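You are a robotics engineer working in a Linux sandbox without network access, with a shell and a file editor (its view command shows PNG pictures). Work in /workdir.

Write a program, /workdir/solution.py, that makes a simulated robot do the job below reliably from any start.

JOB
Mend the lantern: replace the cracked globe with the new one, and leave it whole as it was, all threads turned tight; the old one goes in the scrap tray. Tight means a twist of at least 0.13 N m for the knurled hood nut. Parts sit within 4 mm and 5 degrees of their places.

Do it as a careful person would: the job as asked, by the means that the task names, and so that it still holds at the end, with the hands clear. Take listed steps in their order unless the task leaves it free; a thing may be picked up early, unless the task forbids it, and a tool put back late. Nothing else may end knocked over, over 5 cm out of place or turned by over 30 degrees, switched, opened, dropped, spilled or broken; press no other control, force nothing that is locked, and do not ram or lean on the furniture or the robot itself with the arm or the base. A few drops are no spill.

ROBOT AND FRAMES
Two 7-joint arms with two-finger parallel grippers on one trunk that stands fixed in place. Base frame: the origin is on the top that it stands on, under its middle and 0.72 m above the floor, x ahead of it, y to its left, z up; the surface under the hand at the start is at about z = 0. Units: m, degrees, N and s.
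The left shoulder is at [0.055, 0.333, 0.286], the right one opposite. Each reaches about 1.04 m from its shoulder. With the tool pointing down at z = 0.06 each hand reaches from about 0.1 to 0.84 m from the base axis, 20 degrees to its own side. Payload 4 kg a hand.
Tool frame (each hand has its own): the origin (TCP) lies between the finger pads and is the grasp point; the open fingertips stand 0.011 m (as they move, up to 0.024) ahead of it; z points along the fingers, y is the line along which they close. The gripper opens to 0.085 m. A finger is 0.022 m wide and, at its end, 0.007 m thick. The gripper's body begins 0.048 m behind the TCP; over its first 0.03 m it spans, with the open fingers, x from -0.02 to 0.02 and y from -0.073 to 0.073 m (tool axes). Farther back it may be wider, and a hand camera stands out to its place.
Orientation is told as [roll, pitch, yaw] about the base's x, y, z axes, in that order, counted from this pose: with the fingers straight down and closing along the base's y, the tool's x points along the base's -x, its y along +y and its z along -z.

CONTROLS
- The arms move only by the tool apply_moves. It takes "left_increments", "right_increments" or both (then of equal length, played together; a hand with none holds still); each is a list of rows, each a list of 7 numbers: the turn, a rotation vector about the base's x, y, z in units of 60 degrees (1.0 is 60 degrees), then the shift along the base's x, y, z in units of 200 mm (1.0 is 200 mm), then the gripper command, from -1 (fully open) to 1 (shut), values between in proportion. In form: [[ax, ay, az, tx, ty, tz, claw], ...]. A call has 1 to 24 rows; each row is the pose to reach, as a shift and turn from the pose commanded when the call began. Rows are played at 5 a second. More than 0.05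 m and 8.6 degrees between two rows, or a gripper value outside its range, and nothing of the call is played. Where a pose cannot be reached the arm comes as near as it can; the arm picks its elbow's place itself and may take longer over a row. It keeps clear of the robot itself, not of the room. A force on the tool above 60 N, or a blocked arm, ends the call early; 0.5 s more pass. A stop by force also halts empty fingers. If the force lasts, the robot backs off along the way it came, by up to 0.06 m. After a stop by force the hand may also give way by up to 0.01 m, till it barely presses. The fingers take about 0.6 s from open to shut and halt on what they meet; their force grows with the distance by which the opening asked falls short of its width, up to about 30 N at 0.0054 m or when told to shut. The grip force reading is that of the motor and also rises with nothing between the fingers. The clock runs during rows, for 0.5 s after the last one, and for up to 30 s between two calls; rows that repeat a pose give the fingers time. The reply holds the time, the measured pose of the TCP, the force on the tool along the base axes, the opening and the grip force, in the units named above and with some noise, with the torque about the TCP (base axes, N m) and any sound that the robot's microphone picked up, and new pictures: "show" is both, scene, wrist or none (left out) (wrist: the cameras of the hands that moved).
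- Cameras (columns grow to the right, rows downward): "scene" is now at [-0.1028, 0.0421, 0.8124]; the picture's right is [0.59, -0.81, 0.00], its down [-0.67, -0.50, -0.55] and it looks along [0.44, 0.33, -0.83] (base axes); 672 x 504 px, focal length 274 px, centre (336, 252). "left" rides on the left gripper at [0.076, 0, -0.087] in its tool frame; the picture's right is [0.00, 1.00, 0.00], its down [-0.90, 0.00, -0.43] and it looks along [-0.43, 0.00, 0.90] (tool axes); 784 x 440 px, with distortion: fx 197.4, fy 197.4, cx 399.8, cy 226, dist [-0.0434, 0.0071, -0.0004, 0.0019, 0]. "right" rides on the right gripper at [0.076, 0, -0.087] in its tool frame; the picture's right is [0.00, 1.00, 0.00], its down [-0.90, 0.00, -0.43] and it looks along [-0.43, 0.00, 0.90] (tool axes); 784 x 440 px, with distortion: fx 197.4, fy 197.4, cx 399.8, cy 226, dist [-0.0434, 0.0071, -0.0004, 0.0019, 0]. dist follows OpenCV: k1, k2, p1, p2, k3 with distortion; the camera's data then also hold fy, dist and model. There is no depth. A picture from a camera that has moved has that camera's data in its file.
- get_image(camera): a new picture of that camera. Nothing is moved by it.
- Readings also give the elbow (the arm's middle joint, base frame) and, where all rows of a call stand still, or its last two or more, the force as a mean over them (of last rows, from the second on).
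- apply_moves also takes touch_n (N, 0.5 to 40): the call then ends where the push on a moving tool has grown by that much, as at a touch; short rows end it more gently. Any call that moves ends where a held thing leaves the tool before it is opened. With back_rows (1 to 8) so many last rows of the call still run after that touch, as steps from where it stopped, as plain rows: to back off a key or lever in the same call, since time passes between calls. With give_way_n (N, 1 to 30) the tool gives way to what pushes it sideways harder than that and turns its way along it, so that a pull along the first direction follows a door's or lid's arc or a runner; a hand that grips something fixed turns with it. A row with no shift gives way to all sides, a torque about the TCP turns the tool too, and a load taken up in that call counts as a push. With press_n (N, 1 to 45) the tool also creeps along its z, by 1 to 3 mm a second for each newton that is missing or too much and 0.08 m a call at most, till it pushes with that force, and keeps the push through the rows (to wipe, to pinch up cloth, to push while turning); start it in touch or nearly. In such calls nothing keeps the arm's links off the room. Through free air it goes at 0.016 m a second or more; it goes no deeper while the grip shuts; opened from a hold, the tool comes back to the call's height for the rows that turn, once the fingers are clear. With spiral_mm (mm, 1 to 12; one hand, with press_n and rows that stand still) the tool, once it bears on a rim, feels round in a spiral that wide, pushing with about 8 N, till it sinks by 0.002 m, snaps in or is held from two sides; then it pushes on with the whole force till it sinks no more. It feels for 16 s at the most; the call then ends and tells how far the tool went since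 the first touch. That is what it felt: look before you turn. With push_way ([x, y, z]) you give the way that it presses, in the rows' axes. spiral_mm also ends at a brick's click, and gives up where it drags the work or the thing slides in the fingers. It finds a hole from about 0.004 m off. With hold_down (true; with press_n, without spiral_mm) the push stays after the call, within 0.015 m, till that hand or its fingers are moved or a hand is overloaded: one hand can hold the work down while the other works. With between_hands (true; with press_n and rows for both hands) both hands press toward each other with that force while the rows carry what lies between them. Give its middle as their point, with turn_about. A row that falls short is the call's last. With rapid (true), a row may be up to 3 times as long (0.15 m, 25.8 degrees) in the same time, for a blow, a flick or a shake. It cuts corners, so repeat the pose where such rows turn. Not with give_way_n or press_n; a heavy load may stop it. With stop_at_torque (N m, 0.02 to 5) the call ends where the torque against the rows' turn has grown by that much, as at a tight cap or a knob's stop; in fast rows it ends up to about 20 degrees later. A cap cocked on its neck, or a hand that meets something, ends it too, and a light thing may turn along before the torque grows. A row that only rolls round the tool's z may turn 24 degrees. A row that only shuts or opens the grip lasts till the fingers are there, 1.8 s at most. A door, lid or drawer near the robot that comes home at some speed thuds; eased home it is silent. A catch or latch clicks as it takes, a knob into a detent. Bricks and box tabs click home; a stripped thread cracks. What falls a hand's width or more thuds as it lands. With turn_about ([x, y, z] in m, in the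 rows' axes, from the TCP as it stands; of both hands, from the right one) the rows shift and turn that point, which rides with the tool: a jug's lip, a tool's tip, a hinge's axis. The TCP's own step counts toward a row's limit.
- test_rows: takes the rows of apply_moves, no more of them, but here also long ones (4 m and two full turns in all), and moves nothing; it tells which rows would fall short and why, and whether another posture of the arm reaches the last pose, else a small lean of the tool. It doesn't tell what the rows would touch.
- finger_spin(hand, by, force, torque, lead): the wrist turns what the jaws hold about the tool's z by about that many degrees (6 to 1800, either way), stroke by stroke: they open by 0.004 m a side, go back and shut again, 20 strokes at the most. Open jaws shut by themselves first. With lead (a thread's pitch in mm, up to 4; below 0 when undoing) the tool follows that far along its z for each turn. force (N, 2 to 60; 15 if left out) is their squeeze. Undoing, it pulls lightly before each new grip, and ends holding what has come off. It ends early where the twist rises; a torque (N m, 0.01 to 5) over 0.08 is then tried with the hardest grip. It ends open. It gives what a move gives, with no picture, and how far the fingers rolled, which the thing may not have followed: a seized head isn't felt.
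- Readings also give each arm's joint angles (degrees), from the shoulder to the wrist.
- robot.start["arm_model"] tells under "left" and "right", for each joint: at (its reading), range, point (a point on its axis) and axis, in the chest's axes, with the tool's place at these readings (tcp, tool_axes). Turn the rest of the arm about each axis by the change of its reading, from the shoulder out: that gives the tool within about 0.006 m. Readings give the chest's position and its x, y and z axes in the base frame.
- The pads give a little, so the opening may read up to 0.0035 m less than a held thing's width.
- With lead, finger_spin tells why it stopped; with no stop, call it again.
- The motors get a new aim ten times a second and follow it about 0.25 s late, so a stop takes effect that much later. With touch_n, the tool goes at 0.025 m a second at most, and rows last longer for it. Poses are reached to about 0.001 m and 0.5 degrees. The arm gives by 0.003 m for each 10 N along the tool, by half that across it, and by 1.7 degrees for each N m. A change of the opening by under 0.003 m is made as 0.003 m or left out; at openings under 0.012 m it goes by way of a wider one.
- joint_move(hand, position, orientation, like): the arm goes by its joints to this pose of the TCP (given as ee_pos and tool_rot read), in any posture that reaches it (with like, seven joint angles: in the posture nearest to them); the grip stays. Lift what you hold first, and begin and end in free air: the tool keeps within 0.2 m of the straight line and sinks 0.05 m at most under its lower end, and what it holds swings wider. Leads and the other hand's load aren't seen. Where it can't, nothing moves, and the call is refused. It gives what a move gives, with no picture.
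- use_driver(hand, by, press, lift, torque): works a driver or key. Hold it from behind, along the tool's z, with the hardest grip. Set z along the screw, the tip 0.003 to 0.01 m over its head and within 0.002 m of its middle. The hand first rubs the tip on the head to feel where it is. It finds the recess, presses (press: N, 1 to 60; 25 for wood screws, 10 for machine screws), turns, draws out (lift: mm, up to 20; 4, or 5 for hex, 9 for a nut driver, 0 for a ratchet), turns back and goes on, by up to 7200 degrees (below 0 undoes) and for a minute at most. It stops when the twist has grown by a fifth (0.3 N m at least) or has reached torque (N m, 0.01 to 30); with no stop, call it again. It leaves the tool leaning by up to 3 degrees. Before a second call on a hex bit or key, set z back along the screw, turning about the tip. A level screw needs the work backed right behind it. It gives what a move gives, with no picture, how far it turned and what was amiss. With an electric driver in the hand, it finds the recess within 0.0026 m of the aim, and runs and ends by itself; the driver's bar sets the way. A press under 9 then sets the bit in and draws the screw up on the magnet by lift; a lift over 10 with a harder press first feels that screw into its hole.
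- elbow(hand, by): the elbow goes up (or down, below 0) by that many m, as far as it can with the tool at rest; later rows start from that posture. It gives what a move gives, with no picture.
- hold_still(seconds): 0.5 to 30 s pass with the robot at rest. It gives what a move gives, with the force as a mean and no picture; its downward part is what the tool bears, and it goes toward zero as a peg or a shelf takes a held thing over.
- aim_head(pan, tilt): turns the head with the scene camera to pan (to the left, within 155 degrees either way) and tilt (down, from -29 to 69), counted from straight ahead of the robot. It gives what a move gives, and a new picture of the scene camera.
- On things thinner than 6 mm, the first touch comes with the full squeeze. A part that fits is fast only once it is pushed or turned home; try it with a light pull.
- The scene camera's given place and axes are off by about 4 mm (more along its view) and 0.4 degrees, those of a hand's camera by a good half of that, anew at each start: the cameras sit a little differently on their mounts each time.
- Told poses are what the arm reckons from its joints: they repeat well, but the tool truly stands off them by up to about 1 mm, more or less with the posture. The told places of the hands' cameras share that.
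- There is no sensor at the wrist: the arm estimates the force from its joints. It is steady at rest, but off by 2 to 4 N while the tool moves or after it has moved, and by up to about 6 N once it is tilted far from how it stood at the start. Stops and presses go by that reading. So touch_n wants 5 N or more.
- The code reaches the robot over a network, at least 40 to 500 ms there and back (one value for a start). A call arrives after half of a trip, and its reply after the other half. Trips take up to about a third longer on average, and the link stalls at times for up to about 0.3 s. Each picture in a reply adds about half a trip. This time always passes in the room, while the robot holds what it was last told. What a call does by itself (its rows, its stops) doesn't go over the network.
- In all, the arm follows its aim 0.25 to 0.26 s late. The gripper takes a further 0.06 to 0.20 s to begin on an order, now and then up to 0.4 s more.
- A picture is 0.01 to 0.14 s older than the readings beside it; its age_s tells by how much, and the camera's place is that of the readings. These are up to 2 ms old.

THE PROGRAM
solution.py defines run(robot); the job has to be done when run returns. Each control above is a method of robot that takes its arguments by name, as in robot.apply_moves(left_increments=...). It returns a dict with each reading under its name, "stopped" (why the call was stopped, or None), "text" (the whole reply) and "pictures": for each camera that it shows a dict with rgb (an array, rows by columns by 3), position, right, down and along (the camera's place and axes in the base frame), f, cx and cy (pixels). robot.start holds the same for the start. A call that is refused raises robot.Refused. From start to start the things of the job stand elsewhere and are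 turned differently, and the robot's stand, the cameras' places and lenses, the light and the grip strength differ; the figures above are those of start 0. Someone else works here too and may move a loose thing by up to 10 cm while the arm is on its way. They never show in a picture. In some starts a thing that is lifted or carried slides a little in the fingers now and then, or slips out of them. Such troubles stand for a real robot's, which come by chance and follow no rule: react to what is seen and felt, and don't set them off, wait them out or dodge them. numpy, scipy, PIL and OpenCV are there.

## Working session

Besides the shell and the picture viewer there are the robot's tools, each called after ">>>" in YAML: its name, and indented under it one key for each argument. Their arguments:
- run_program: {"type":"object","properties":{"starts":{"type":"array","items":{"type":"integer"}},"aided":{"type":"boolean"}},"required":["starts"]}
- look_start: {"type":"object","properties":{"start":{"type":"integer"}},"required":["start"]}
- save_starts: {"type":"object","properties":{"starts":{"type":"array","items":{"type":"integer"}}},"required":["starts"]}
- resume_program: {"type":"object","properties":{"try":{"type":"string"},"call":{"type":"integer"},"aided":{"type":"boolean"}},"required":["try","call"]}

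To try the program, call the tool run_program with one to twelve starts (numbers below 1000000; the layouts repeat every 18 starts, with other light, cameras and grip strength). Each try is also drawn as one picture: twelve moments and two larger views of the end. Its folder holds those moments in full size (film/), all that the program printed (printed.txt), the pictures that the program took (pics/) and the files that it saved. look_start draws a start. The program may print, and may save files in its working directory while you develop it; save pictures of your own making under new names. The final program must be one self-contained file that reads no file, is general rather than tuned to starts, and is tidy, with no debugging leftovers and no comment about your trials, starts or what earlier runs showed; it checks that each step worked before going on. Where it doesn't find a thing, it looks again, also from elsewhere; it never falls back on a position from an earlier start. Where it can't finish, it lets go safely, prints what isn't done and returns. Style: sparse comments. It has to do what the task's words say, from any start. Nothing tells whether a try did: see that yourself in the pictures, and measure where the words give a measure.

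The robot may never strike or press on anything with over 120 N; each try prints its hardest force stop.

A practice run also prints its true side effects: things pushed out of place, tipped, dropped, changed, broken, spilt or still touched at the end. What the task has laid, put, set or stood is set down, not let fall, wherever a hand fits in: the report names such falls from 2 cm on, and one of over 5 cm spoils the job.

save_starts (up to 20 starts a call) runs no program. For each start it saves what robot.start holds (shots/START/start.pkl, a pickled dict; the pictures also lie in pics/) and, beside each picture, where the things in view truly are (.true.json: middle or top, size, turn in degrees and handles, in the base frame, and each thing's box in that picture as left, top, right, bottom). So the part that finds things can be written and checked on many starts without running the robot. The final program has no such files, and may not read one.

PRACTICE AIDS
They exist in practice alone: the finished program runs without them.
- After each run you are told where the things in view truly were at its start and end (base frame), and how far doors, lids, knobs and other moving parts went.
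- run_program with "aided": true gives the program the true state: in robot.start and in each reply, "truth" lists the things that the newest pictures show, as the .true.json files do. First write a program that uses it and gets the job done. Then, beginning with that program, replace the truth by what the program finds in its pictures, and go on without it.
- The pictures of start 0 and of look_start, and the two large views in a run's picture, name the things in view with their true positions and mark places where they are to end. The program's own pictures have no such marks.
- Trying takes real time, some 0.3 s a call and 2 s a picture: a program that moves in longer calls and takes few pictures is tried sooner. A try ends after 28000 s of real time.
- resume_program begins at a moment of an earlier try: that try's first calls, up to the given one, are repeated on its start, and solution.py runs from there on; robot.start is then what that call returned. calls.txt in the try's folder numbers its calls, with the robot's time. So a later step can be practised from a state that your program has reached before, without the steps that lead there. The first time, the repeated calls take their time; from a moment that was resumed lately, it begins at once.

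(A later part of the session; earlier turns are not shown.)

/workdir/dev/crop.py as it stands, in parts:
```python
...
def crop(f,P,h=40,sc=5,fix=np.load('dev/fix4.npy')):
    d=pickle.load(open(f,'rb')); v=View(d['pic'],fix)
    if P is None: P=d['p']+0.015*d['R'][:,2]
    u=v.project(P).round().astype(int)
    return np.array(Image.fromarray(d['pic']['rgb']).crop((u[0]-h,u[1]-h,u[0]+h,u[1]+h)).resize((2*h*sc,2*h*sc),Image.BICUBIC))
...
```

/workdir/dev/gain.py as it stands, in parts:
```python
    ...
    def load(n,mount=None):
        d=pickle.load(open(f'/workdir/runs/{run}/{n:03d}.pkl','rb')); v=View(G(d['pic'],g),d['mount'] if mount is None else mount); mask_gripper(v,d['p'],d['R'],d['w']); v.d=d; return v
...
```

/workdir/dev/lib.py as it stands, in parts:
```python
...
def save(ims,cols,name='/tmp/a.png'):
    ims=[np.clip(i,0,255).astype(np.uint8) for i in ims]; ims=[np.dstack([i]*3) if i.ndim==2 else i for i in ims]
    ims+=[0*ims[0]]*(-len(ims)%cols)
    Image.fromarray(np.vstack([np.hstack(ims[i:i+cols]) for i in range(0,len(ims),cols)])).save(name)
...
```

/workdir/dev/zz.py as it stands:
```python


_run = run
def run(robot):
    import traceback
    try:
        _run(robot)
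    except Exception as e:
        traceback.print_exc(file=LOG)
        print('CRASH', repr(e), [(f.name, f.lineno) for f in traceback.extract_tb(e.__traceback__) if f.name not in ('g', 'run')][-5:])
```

View /workdir/runs/050_start435/film.png

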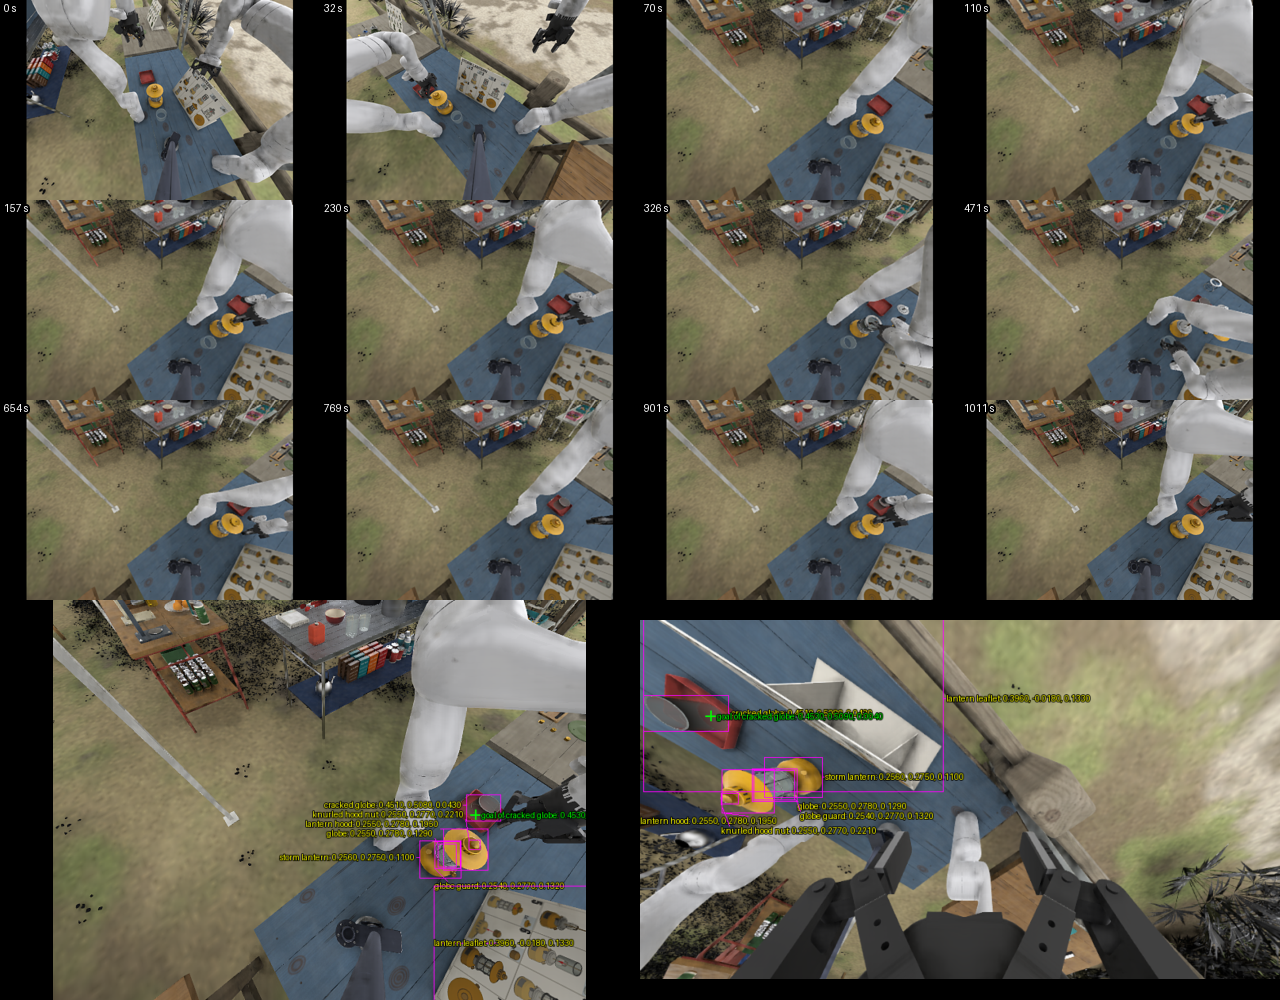

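```bash
cd /workdir && ls runs/050_start435/pics | tail -44 | grep png | tr '\n' ' '; sed -n '345,440p' runs/050_start435/calls.txt | awk '{printf "%s:%.0f%s ", $1, $2, substr($4,1,1)}'; cat runs/050_start435/pics/$(ls runs/050_start435/pics | grep json | tail -1) | tr -d ' \n' | cut -c1-400
```

```text
369_left.png 376_left.png 384_left.png 387_left.png 391_left.png 393_left.png 395_left.png 402_left.png 413_left.png 423_left.png 433_left.png 443_left.png 445_left.png 447_left.png 449_left.png 451_left.png 455_left.png 460_left.png 463_left.png 486_left.png 503_left.png 536_left.png 345:647a 346:648a 347:648g 348:650a 349:650g 350:652a 351:652g 352:654a 353:655a 354:657a 355:658a 356:660a 357:660g 358:661a 359:662a 360:664a 361:666a 362:668a 363:675a 364:676a 365:678a 366:678a 367:684a 368:684g 369:686a 370:688a 371:690a 372:697a 373:698a 374:699a 375:700a 376:705a 377:705g 378:707a 379:709a 380:711a 381:718a 382:719a 383:720a 384:721a 385:726a 386:727g 387:728a 388:730a 389:732a 390:734a 391:735a 392:736a 393:738a 394:739a 395:742a 396:743g 397:745a 398:746g 399:748a 400:748g 401:751a 402:751g 403:754a 404:754g 405:756a 406:760a 407:763a 408:763g 409:769a 410:772a 411:773a 412:773g 413:775a 414:778a 415:778g 416:780a 417:782a 418:783a 419:784a 420:786a 421:787a 422:792a 423:793a 424:794a 425:795a 426:800a 427:802a 428:806a 429:808a 430:809a 431:810a 432:815a 433:816a 434:821a 435:822a 436:823a 437:824g 438:825a 439:825a 440:827a {"position":[0.2927,0.3434,0.3529],"right":[0.8629,-0.5052,-0.0028],"down":[-0.4549,-0.7793,0.4311],"along":[-0.22,-0.3708,-0.9023],"f":197.4,"cx":399.8,"cy":226.0,"fy":197.4,"dist":[-0.0434,0.0071,-0.0004,0.0019,0],"model":"radial","age_s":0.021}
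```

```bash
cd /workdir && python - <<'EOF'
from PIL import Image, ImageDraw
import json,numpy as np
ns=[391,395,402,413,423,433,443,445,460,463,486,503]
W=Image.new('RGB',(1280,840))
for i,n in enumerate(ns):
    im=Image.open(f'runs/050_start435/pics/{n}_left.png').convert('RGB').crop((240,130,560,410))
    j=json.load(open(f'runs/050_start435/pics/{n}_left.json')); ImageDraw.Draw(im).text((3,3),str(n),fill=(255,0,0))
    P=np.array(j['position']); al=np.array(j['along']); r=np.array(j['right']); dn=np.array(j['down'])
    x=-.9*dn-.43*al; z=-.43*dn+.9*al; x/=np.linalg.norm(x); z/=np.linalg.norm(z)
    print(n,((P-.076*x+.087*z)*1000).round(1),round(np.degrees(np.arctan2(r[1],r[0]))))
    W.paste(im,(i%4*320,i//4*280))
W.save('/tmp/a.png')
EOF
```

```text
391 [453.3 283.  125.9] 23
395 [454.2 282.3  56.3] 23
402 [253.4 283.4 268.6] 26
413 [253.  283.5 251.1] 26
423 [255.3 278.7 260.1] 26
433 [256.2 278.9 260.5] 26
443 [351.3 260.2 339.9] -103
445 [349.5  55.6 339.8] -74
460 [254.  278.1 265.4] -105
463 [255.  277.6 268.9] 135
486 [254.5 277.6 268.6] 15
503 [254.1 278.1 269.5] 15
```

View /tmp/a.png

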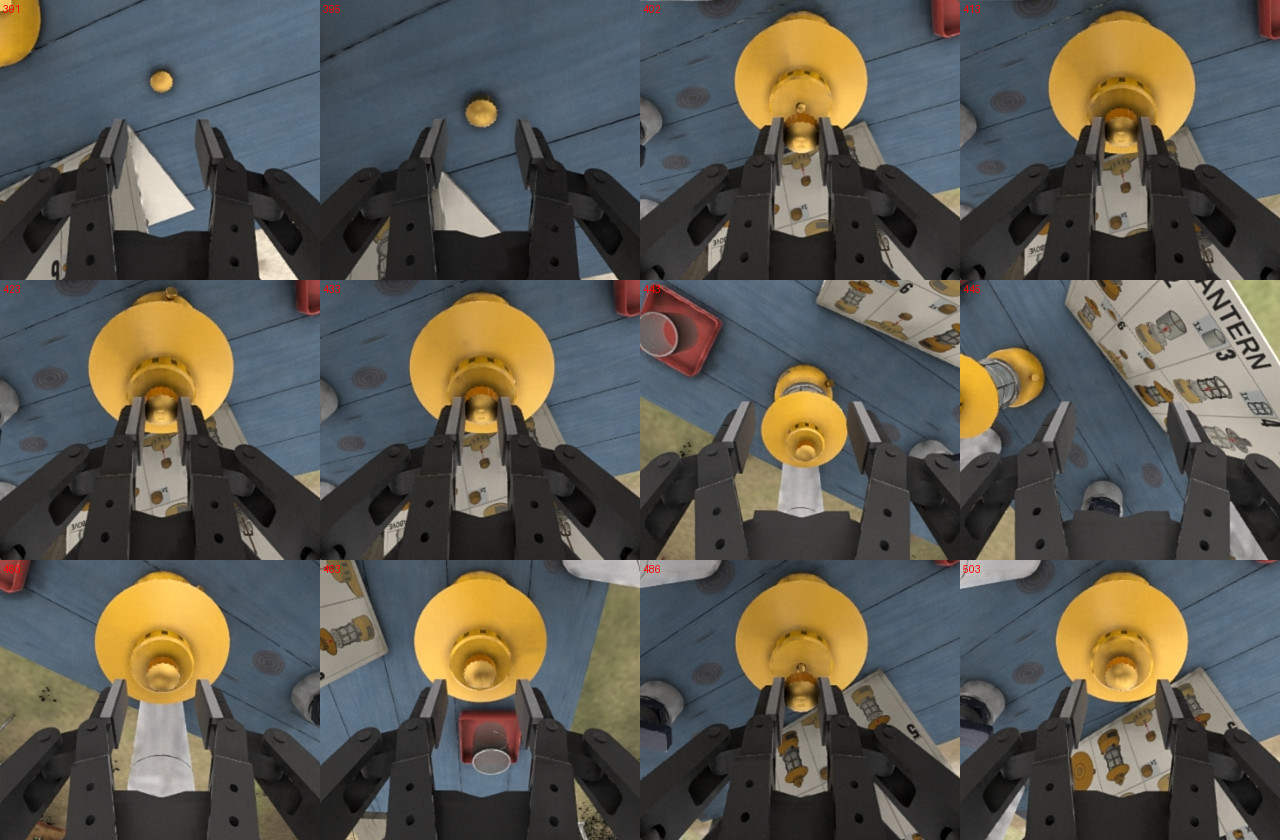

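```bash
cd /workdir && ls && cmp solution.py solution_v11.py && echo same && cat mk.sh && wc -l src/*
```

```text
__pycache__
dev
m407.png
m415.png
mk.sh
pics
runs
shots
solution.py
solution_v11.py
solution_v5.py
solution_v7.py
solution_v8.py
src
src_v1
src_v10
src_v11
src_v2
src_v3
src_v4
src_v5
src_v6
src_v7
src_v8
src_v9
start0
same
#!/bin/bash
# mk.sh [extra files]: builds solution.py from src/ plus extras
cd /workdir; if [ $# -gt 0 ]; then cat src/*.py "$@" dev/zz.py > solution.py; else cat src/*.py > solution.py; fi; python -m py_compile solution.py && wc -l solution.py
   79 src/a_head.py
   53 src/b_view.py
  347 src/c_fit.py
  183 src/d_arm.py
  274 src/e_bench.py
  902 src/f_job.py
 1838 total
```

```bash
cd /workdir && grep -n "def " src/*.py | head -200
```

```text
src/a_head.py:28:def unit(v):
src/a_head.py:32:def dist(a, b):
src/a_head.py:36:def dists(points, place):
src/a_head.py:40:def wrap(degrees):
src/a_head.py:44:def heading(degrees):
src/a_head.py:49:def bearing(v):
src/a_head.py:53:def at_height(p, z):
src/a_head.py:57:def turned(rotvec):
src/a_head.py:61:def turn_between(a, b):
src/a_head.py:65:def attitude(yaw, lean=0.0):
src/a_head.py:70:def tilt_of(axis):
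src/a_head.py:74:def row_counts(poses, step, turn):
src/b_view.py:4:    def __init__(self, picture, mount=np.zeros(6)):
src/b_view.py:12:    def remount(self, mount):
src/b_view.py:16:    def project(self, points):
src/b_view.py:28:    def sample(self, pixels, image=None, how=cv2.INTER_CUBIC):
src/b_view.py:32:    def shows(self, pixels):
src/b_view.py:37:    def colours(self, points):
src/b_view.py:41:def plane(centre, half, step):
src/b_view.py:48:def circle(foot, axis, radius, height, count=120):
src/c_fit.py:1:def is_bench(colours):
src/c_fit.py:6:def is_yellow(colours):
src/c_fit.py:11:def is_brass(colours):
src/c_fit.py:17:def is_red(colours):
src/c_fit.py:22:def is_steel(colours):
src/c_fit.py:26:def is_lit_glass(colours):
src/c_fit.py:31:def is_glass(colours):
src/c_fit.py:78:def either_way(height, lean, offset=(0.0, 0.0, 0.0)):
src/c_fit.py:133:def finger_reach(width):
src/c_fit.py:137:def mask_gripper(view, p, R, width):
src/c_fit.py:139:    def slab(x, y0, y1, z):
src/c_fit.py:155:def trace(view, points, reach, edge, unhidden=True, contrast=LIGHTNESS):
src/c_fit.py:172:def off_edge(view, points, traced):
src/c_fit.py:178:def adjust(misses, slack, x, scale):
src/c_fit.py:180:    def cost(x):
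src/c_fit.py:186:def face_share(views, face, foot, axis):
src/c_fit.py:194:def in_window(view, part, foot, axis, points):
src/c_fit.py:201:def fit_part(views, part, foot, axis=UP, slack=STANDING, reaches=(5, 3, 1.5, 1.5)):
src/c_fit.py:206:    def pose(x):
src/c_fit.py:210:    def outline(x, ring):
src/c_fit.py:213:    def unhidden(x, view, ring):
src/c_fit.py:216:    def misses(x):
src/c_fit.py:229:def ring_scores(view, points, radius, step):
src/c_fit.py:240:def peaks(score, size, least):
src/c_fit.py:245:def search_part(views, part, near, within, step=0.0015, slack=STANDING):
src/c_fit.py:256:def fit_lying(views, part, place, yaw):
src/c_fit.py:261:    def placed(x, points):
src/c_fit.py:264:    def outline(x, view):
src/c_fit.py:271:    def misses(x):
src/c_fit.py:287:def shows_bore(view, foot):
src/c_fit.py:294:def bar_heading(view, foot, axis):
src/c_fit.py:306:def calibrate(views, foot):
src/c_fit.py:311:    def rim(x):
src/c_fit.py:316:    def misses(x):
src/c_fit.py:329:def sight_rod(view, top):
src/d_arm.py:4:    def __init__(self, robot):
src/d_arm.py:7:    def call(self, control, **arguments):
src/d_arm.py:19:    def __init__(self, link, side):
src/d_arm.py:29:    def reading(self, name):
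src/d_arm.py:33:    def p(self):
src/d_arm.py:37:    def R(self):
src/d_arm.py:41:    def pose(self):
src/d_arm.py:45:    def width(self):
src/d_arm.py:49:    def joints(self):
src/d_arm.py:52:    def forward(self, joints):
src/d_arm.py:61:    def solve(self, p, R):
src/d_arm.py:78:    def at_stop(self, joints):
src/d_arm.py:82:    def joint_way(self, begin, end):
src/d_arm.py:87:    def take_way(self, way, step=0.035):
src/d_arm.py:101:    def swing(self, p, R):
src/d_arm.py:107:    def raise_elbow(self):
src/d_arm.py:113:    def rows(self, rows, **options):
src/d_arm.py:121:    def follow(self, poses, **options):
src/d_arm.py:130:    def line(self, p, R=None, step=0.03, **options):
src/d_arm.py:137:    def jump(self, p, R):
src/d_arm.py:145:    def rise(self, by, step=0.02, **options):
src/d_arm.py:155:    def roll(self, by, lift=0.0, **options):
src/d_arm.py:159:    def settle(self, p, R, within=0.0004):
src/d_arm.py:169:    def grip(self, width):
src/d_arm.py:173:    def spin(self, by, **options):
src/d_arm.py:178:    def look(self):
src/e_bench.py:1:def find_patches(views, has_colour, centre, within, radius):
src/e_bench.py:11:def find_tray(views, near, within):
src/e_bench.py:26:def agreement(views, part, sighting, slack=STANDING):
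src/e_bench.py:32:def find_on_bench(views, part, near, within, step=0.002, taken=()):
src/e_bench.py:42:def find_lying(views, part, near, within, bench):
src/e_bench.py:50:def find_any_way_up(views, part, near, bench):
src/e_bench.py:60:def find_on_lantern(views, part, centre):
src/e_bench.py:71:def bare_bench(view):
src/e_bench.py:80:def large_patches(mask, least):
src/e_bench.py:90:    def __init__(self, arms):
src/e_bench.py:95:    def stand(self, name, foot, radius, height):
src/e_bench.py:98:    def survey(self, views, centre):
src/e_bench.py:103:        def seen_through(points):
src/e_bench.py:128:    def gaps(self, spheres, ignore=()):
src/e_bench.py:139:    def arm_gap(self, arm, joints, solids, ignore=()):
src/e_bench.py:148:    def lift_needed(self, spheres, margin):
src/e_bench.py:155:    def from_edge(self, place):
src/e_bench.py:159:    def is_vacant(self, place, part):
src/e_bench.py:164:    def free_places(self, part, near):
src/e_bench.py:175:def hand_spheres(width):
src/e_bench.py:184:def strain(joints):
src/e_bench.py:194:def is_sound(way):
src/e_bench.py:210:    def R(self):
src/e_bench.py:213:    def grip_point(self, foot):
src/e_bench.py:216:    def cost_with(self, roll):
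src/e_bench.py:220:def work_cost(arm, bench, p, R, opening, ignore):
src/e_bench.py:231:def stances(arm, bench, part, foot, grips, ignore, habit):
src/e_bench.py:251:    def foot(self):
src/e_bench.py:254:    def pose(self, grip):
src/e_bench.py:258:    def turning_poses(self):
src/e_bench.py:264:    def moved(self, place, turn):
src/e_bench.py:268:def lies_of(part, seen):
src/f_job.py:27:    def spheres(self):
src/f_job.py:34:    def __init__(self, robot):
src/f_job.py:45:    def note(self, part, foot):
src/f_job.py:49:    def forget(self, part):
src/f_job.py:53:    def on_lantern(self, part):
src/f_job.py:56:    def lantern_names(self):
src/f_job.py:59:    def note_lantern(self, centre):
src/f_job.py:66:    def note_tray(self, middle):
src/f_job.py:70:    def upright(self, p, turn=0.0, lean=0.0):
src/f_job.py:76:    def check_hold(self, stopped=None):
src/f_job.py:82:    def held_foot(self):
src/f_job.py:85:    def solids(self, opening=None):
src/f_job.py:90:    def is_clear(self, way, opening=None, margin=0.012):
src/f_job.py:94:    def route(self, begin, end, opening=None, margin=0.012):
src/f_job.py:106:    def track(self, begin, end, bow):
src/f_job.py:125:    def low_way(self, begin, end):
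src/f_job.py:156:    def unwind(self):
src/f_job.py:165:    def get_unstuck(self):
src/f_job.py:175:    def hub(self):
src/f_job.py:178:    def travel(self, p, R, opening=None):
src/f_job.py:199:    def lifted_pose(self):
src/f_job.py:204:    def carry_height(self, place):
src/f_job.py:207:    def lift(self):
src/f_job.py:213:    def carry(self, p, R):
src/f_job.py:222:    def feel_down(self, depth, beyond):
src/f_job.py:239:    def head_views(self, pans):
src/f_job.py:242:    def views_round(self, centre, height=0.42):
src/f_job.py:254:    def take_posts(self, near):
src/f_job.py:263:    def find_lantern(self):
src/f_job.py:276:    def calibrate(self, near):
src/f_job.py:287:    def survey(self):
src/f_job.py:312:    def sight(self, part, near, within, view=None):
src/f_job.py:319:    def follow_lantern(self, views):
src/f_job.py:326:    def find_loose(self, views, part, near):
src/f_job.py:337:    def hunt(self, part, near):
src/f_job.py:352:    def measure_tray(self):
src/f_job.py:358:    def measure_rod(self):
src/f_job.py:371:    def measure_hood(self):
src/f_job.py:381:    def stances(self, part, foot, grips):
src/f_job.py:385:    def remember(self, part, foot, stance):
src/f_job.py:390:    def nut_stance(self):
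src/f_job.py:394:    def stance_to_take(self, part, foot, goal, shunned):
src/f_job.py:398:        def cost(stance):
src/f_job.py:410:    def stance_to_put(self, foot):
src/f_job.py:416:    def take_hold(self, part, grip, foot, axis=UP):
src/f_job.py:421:    def look_in_hand(self):
src/f_job.py:439:    def close_in(self, part, stance, hover):
src/f_job.py:458:    def close_on(self, part, p, R, hover):
src/f_job.py:471:    def pick(self, part, goal):
src/f_job.py:484:    def pose_for(self, foot, stance):
src/f_job.py:492:    def let_go(self, foot):
src/f_job.py:498:    def pose_over(self, foot, stance):
src/f_job.py:501:    def set_down(self, foot):
src/f_job.py:517:    def open_places(self, part, near):
src/f_job.py:525:    def parking_place(self):
src/f_job.py:547:    def park(self):
src/f_job.py:555:    def line_up(self, stance, nudge):
src/f_job.py:564:    def bars_as_before(self, stance):
src/f_job.py:576:    def bring_over(self, stance):
src/f_job.py:592:    def off_seat(self, part):
src/f_job.py:599:    def sits_well(self, part):
src/f_job.py:603:    def true_up(self):
src/f_job.py:612:    def seat(self):
src/f_job.py:634:    def cost_at(self, part, pose):
src/f_job.py:637:    def turning_cost(self, lie):
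src/f_job.py:643:    def take_fallen(self, lie, grip):
src/f_job.py:651:    def lay_down(self):
src/f_job.py:662:    def turn_up(self, lie):
src/f_job.py:670:    def shift(self, lies):
src/f_job.py:689:    def stand_up(self, part, place):
src/f_job.py:707:    def over_nut(self, lift, turn):
src/f_job.py:721:    def pinch_nut(self):
src/f_job.py:726:    def nut_comes_away(self):
src/f_job.py:735:    def unscrew(self):
src/f_job.py:752:    def start_thread(self):
src/f_job.py:774:    def tighten(self):
src/f_job.py:800:    def take_up(self, part, goal=None):
src/f_job.py:809:    def put_aside(self, part):
src/f_job.py:818:    def scrap(self, part):
src/f_job.py:828:    def put_on(self, part):
src/f_job.py:839:    def empty_hand(self):
src/f_job.py:848:    def back_away(self, part):
src/f_job.py:856:    def step(self, action, part):
src/f_job.py:877:    def withdraw(self):
src/f_job.py:886:def run(robot):
```

```bash
cd /workdir && sed -n 700,902p src/f_job.py
```

```text
            lies = lies_of(part, seen)
            lie = min(lies, key=self.turning_cost)
            place = self.turn_up(lie) if self.turning_cost(lie) < np.inf else self.shift(lies)
        return None

    # The nut

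    def over_nut(self, lift, turn):
        """Centres the open fingers on the nut, which stands `lift` above its seat."""
        arm, p = self.arm, self.centre + (NUT.seat + NUT_GRIP.height + lift) * UP
        R = self.upright(p, turn)
        if dist(arm.p, p) < 0.005 and arm.p[2] < 0.26:
            arm.grip(NUT.opening)
            arm.rise(0.025)
            arm.swing(p + 0.025 * UP, R)
        else:
            self.travel(p + 0.025 * UP, R, NUT.opening)
        self.measure_hood()
        arm.settle(at_height(self.centre, p[2] + 0.012), R)
        arm.rise(p[2] - arm.p[2], step=0.004)

    def pinch_nut(self):
        self.arm.grip(NUT.width - SQUEEZE)
        if abs(self.arm.width - NUT.width) > 0.004:
            raise Dropped('the hood nut is not between the fingers')

    def nut_comes_away(self):
        """Pulls lightly; the hand rises only if the nut is off its thread."""
        arm, height = self.arm, self.arm.p[2]
        arm.rise(0.003, step=0.001)
        if arm.p[2] - height > 0.0013:
            return True
        arm.rise(-0.003, step=0.001)
        return False

    def unscrew(self):
        """Undoes the nut stroke by stroke. One that lies loose on the rod is not turned, as it could jam."""
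        arm, turns = self.arm, 0.0
        self.over_nut(self.where[NUT][2] - NUT.seat + 0.0005, -STROKE / 2)
        self.pinch_nut()
        while not self.nut_comes_away():
            if turns > 12:
                raise Trouble('the hood nut did not come off')
            if turns:
                arm.grip(0.035)
                self.check_hold(arm.roll(-STROKE))
                self.pinch_nut()
            self.check_hold(arm.roll(STROKE, lift=PITCH * STROKE / 360))
            turns += STROKE / 360
        self.turns = max(self.turns, turns)
        self.take_hold(NUT, NUT_GRIP, arm.p - NUT_GRIP.height * UP)

    def start_thread(self):
        """Sets the held nut on the rod and turns it on until a light pull shows that it holds."""
        arm, stance = self.arm, self.bring_over(self.nut_stance())
        for nudge in NUDGES:
            short = self.feel_down(self.line_up(stance, nudge) - 0.006, 0.005)
            if short is None:
                return False
            if short < 0.0013 + self.allowance:
                self.check_hold(arm.roll(-264, press_n=5))
                arm.rise(0.0015)
                if not self.nut_comes_away():
                    self.hold = None
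                    self.note(NUT, self.centre + NUT.seat * UP)
                    return True
                arm.rise(0.006)
                arm.roll(264)
            else:
                arm.rise(0.004)
            self.look_in_hand()
        self.allowance += 0.002
        return False

    def tighten(self):
        """Runs the nut down; it is tight when the twist rises and a second try moves it no further."""
        arm, turns = self.arm, 264 / 360
        self.over_nut(0.0058, STROKE / 2)
        while turns + STROKE / 360 < min(self.turns, 7) - 1.5:
            self.pinch_nut()
            stopped = arm.roll(-STROKE, lift=-PITCH * STROKE / 360, stop_at_torque=0.3)
            arm.grip(0.035)
            if stopped:
                break
            arm.roll(STROKE)
            turns += STROKE / 360
        was_tight = False
        self.over_nut(max(0.006 - turns * PITCH, 0) + 0.0005, 75)
        for _ in range(20):
            rolled, why = arm.spin(150, torque=0.2)
            turns += rolled / 360
            tight = 'rose to the torque' in why
            if tight and was_tight and rolled < 30:
                return turns > 4
            was_tight = tight
            arm.roll(wrap(bearing(self.upright(self.centre)[:, 1]) - bearing(arm.R[:, 1])) + 75)
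        return False

    # The steps

    def take_up(self, part, goal=None):
        if part is NUT and dist(self.where[NUT], self.centre) < 0.004:
            self.unscrew()
        else:
            self.pick(part, goal)
        if goal is not None and self.hold.grip not in part.grips:
            self.park()
            self.pick(part, goal)

    def put_aside(self, part):
        seated = self.on_lantern(part)
        self.take_up(part)
        hold, R = self.hold, self.arm.R
        self.park()
        if seated and hold.bar is not None:
            self.bars = bearing(R @ hold.bar)
        return True

    def scrap(self, part):
        self.measure_tray()
        self.take_up(part, self.tray)
        if not self.set_down(self.tray):
            return False
        self.measure_tray()
        if self.sight(part, self.where[part], 0.01) is None:
            self.hunt(part, self.tray)
        return dist(self.where[part], self.tray) < 0.035

    def put_on(self, part):
        if part is NUT:
            self.travel(self.centre + 0.265 * UP, self.upright(self.centre), NUT.opening)
            self.measure_hood()
        elif not self.on_lantern(part):
            self.measure_rod()
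        self.take_up(part, at_height(self.centre, part.seat))
        if part is NUT:
            return self.start_thread() and self.tighten()
        return self.seat() and self.sits_well(part)

    def empty_hand(self):
        if self.hold and self.hold.grip is None:
            self.lay_down()
        if self.arm.at_stop(self.arm.joints) and self.arm.joints[1] < -30:
            self.get_unstuck()
        if self.hold:
            self.check_hold()
            self.park()

    def back_away(self, part):
        """Notes the loss of a part that slipped out and lifts the hand clear of it."""
        self.lost_at, self.hold = self.held_foot() if self.hold else self.centre, None
        self.forget(part)
        self.arm.grip(part.opening)
        self.arm.rise(max(0.02, 0.3 - self.arm.p[2]), step=0.015)
        self.arm.grip(0.06)

    def step(self, action, part):
        """Tries a step until it has worked; a part that slips out is found and taken up again."""
        setbacks = []
        while len(setbacks) < 10 and sum(not isinstance(setback, Dropped) for setback in setbacks) < 4:
            try:
                self.empty_hand()
                if part not in self.where:
                    self.hunt(part, self.lost_at)
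                elif setbacks:
                    self.follow_lantern(list(self.views_round(self.centre)))
                if action(part):
                    return
                setbacks.append(Trouble(f'the {part.name} did not go into its place'))
            except Dropped as setback:
                setbacks.append(setback)
                with suppress(Trouble):
                    self.back_away(part)
            except Trouble as setback:
                setbacks.append(setback)
        raise setbacks[-1]

    def withdraw(self):
        """Sets down what is still held and takes the hand clear."""
        for let_go in (self.empty_hand, self.lay_down):
            if self.hold:
                with suppress(Trouble):
                    let_go()
        self.arm.rise(max(0.02, 0.36 - self.arm.p[2]))


def run(robot):
    job = Job(robot)
    steps = [(job.put_aside, part, f'take off the {part.name}') for part in (NUT, HOOD, BAFFLE, GUARD)]
    steps += [(job.scrap, OLD_GLOBE, 'put the cracked globe in the scrap tray')]
    steps += [(job.put_on, part, f'put on the {part.name}') for part in (NEW_GLOBE, GUARD, BAFFLE, HOOD)]
    steps += [(job.put_on, NUT, 'screw the hood nut tight')]
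    try:
        job.survey()
        while steps:
            job.step(*steps[0][:2])
            steps.pop(0)
        print('The lantern is mended.')
    except Trouble as trouble:
        print(f'Stopped, because {trouble}. Not done: {", ".join(words for _, _, words in steps)}.')
    if job.arm:
        with suppress(Trouble):
            job.withdraw()
```

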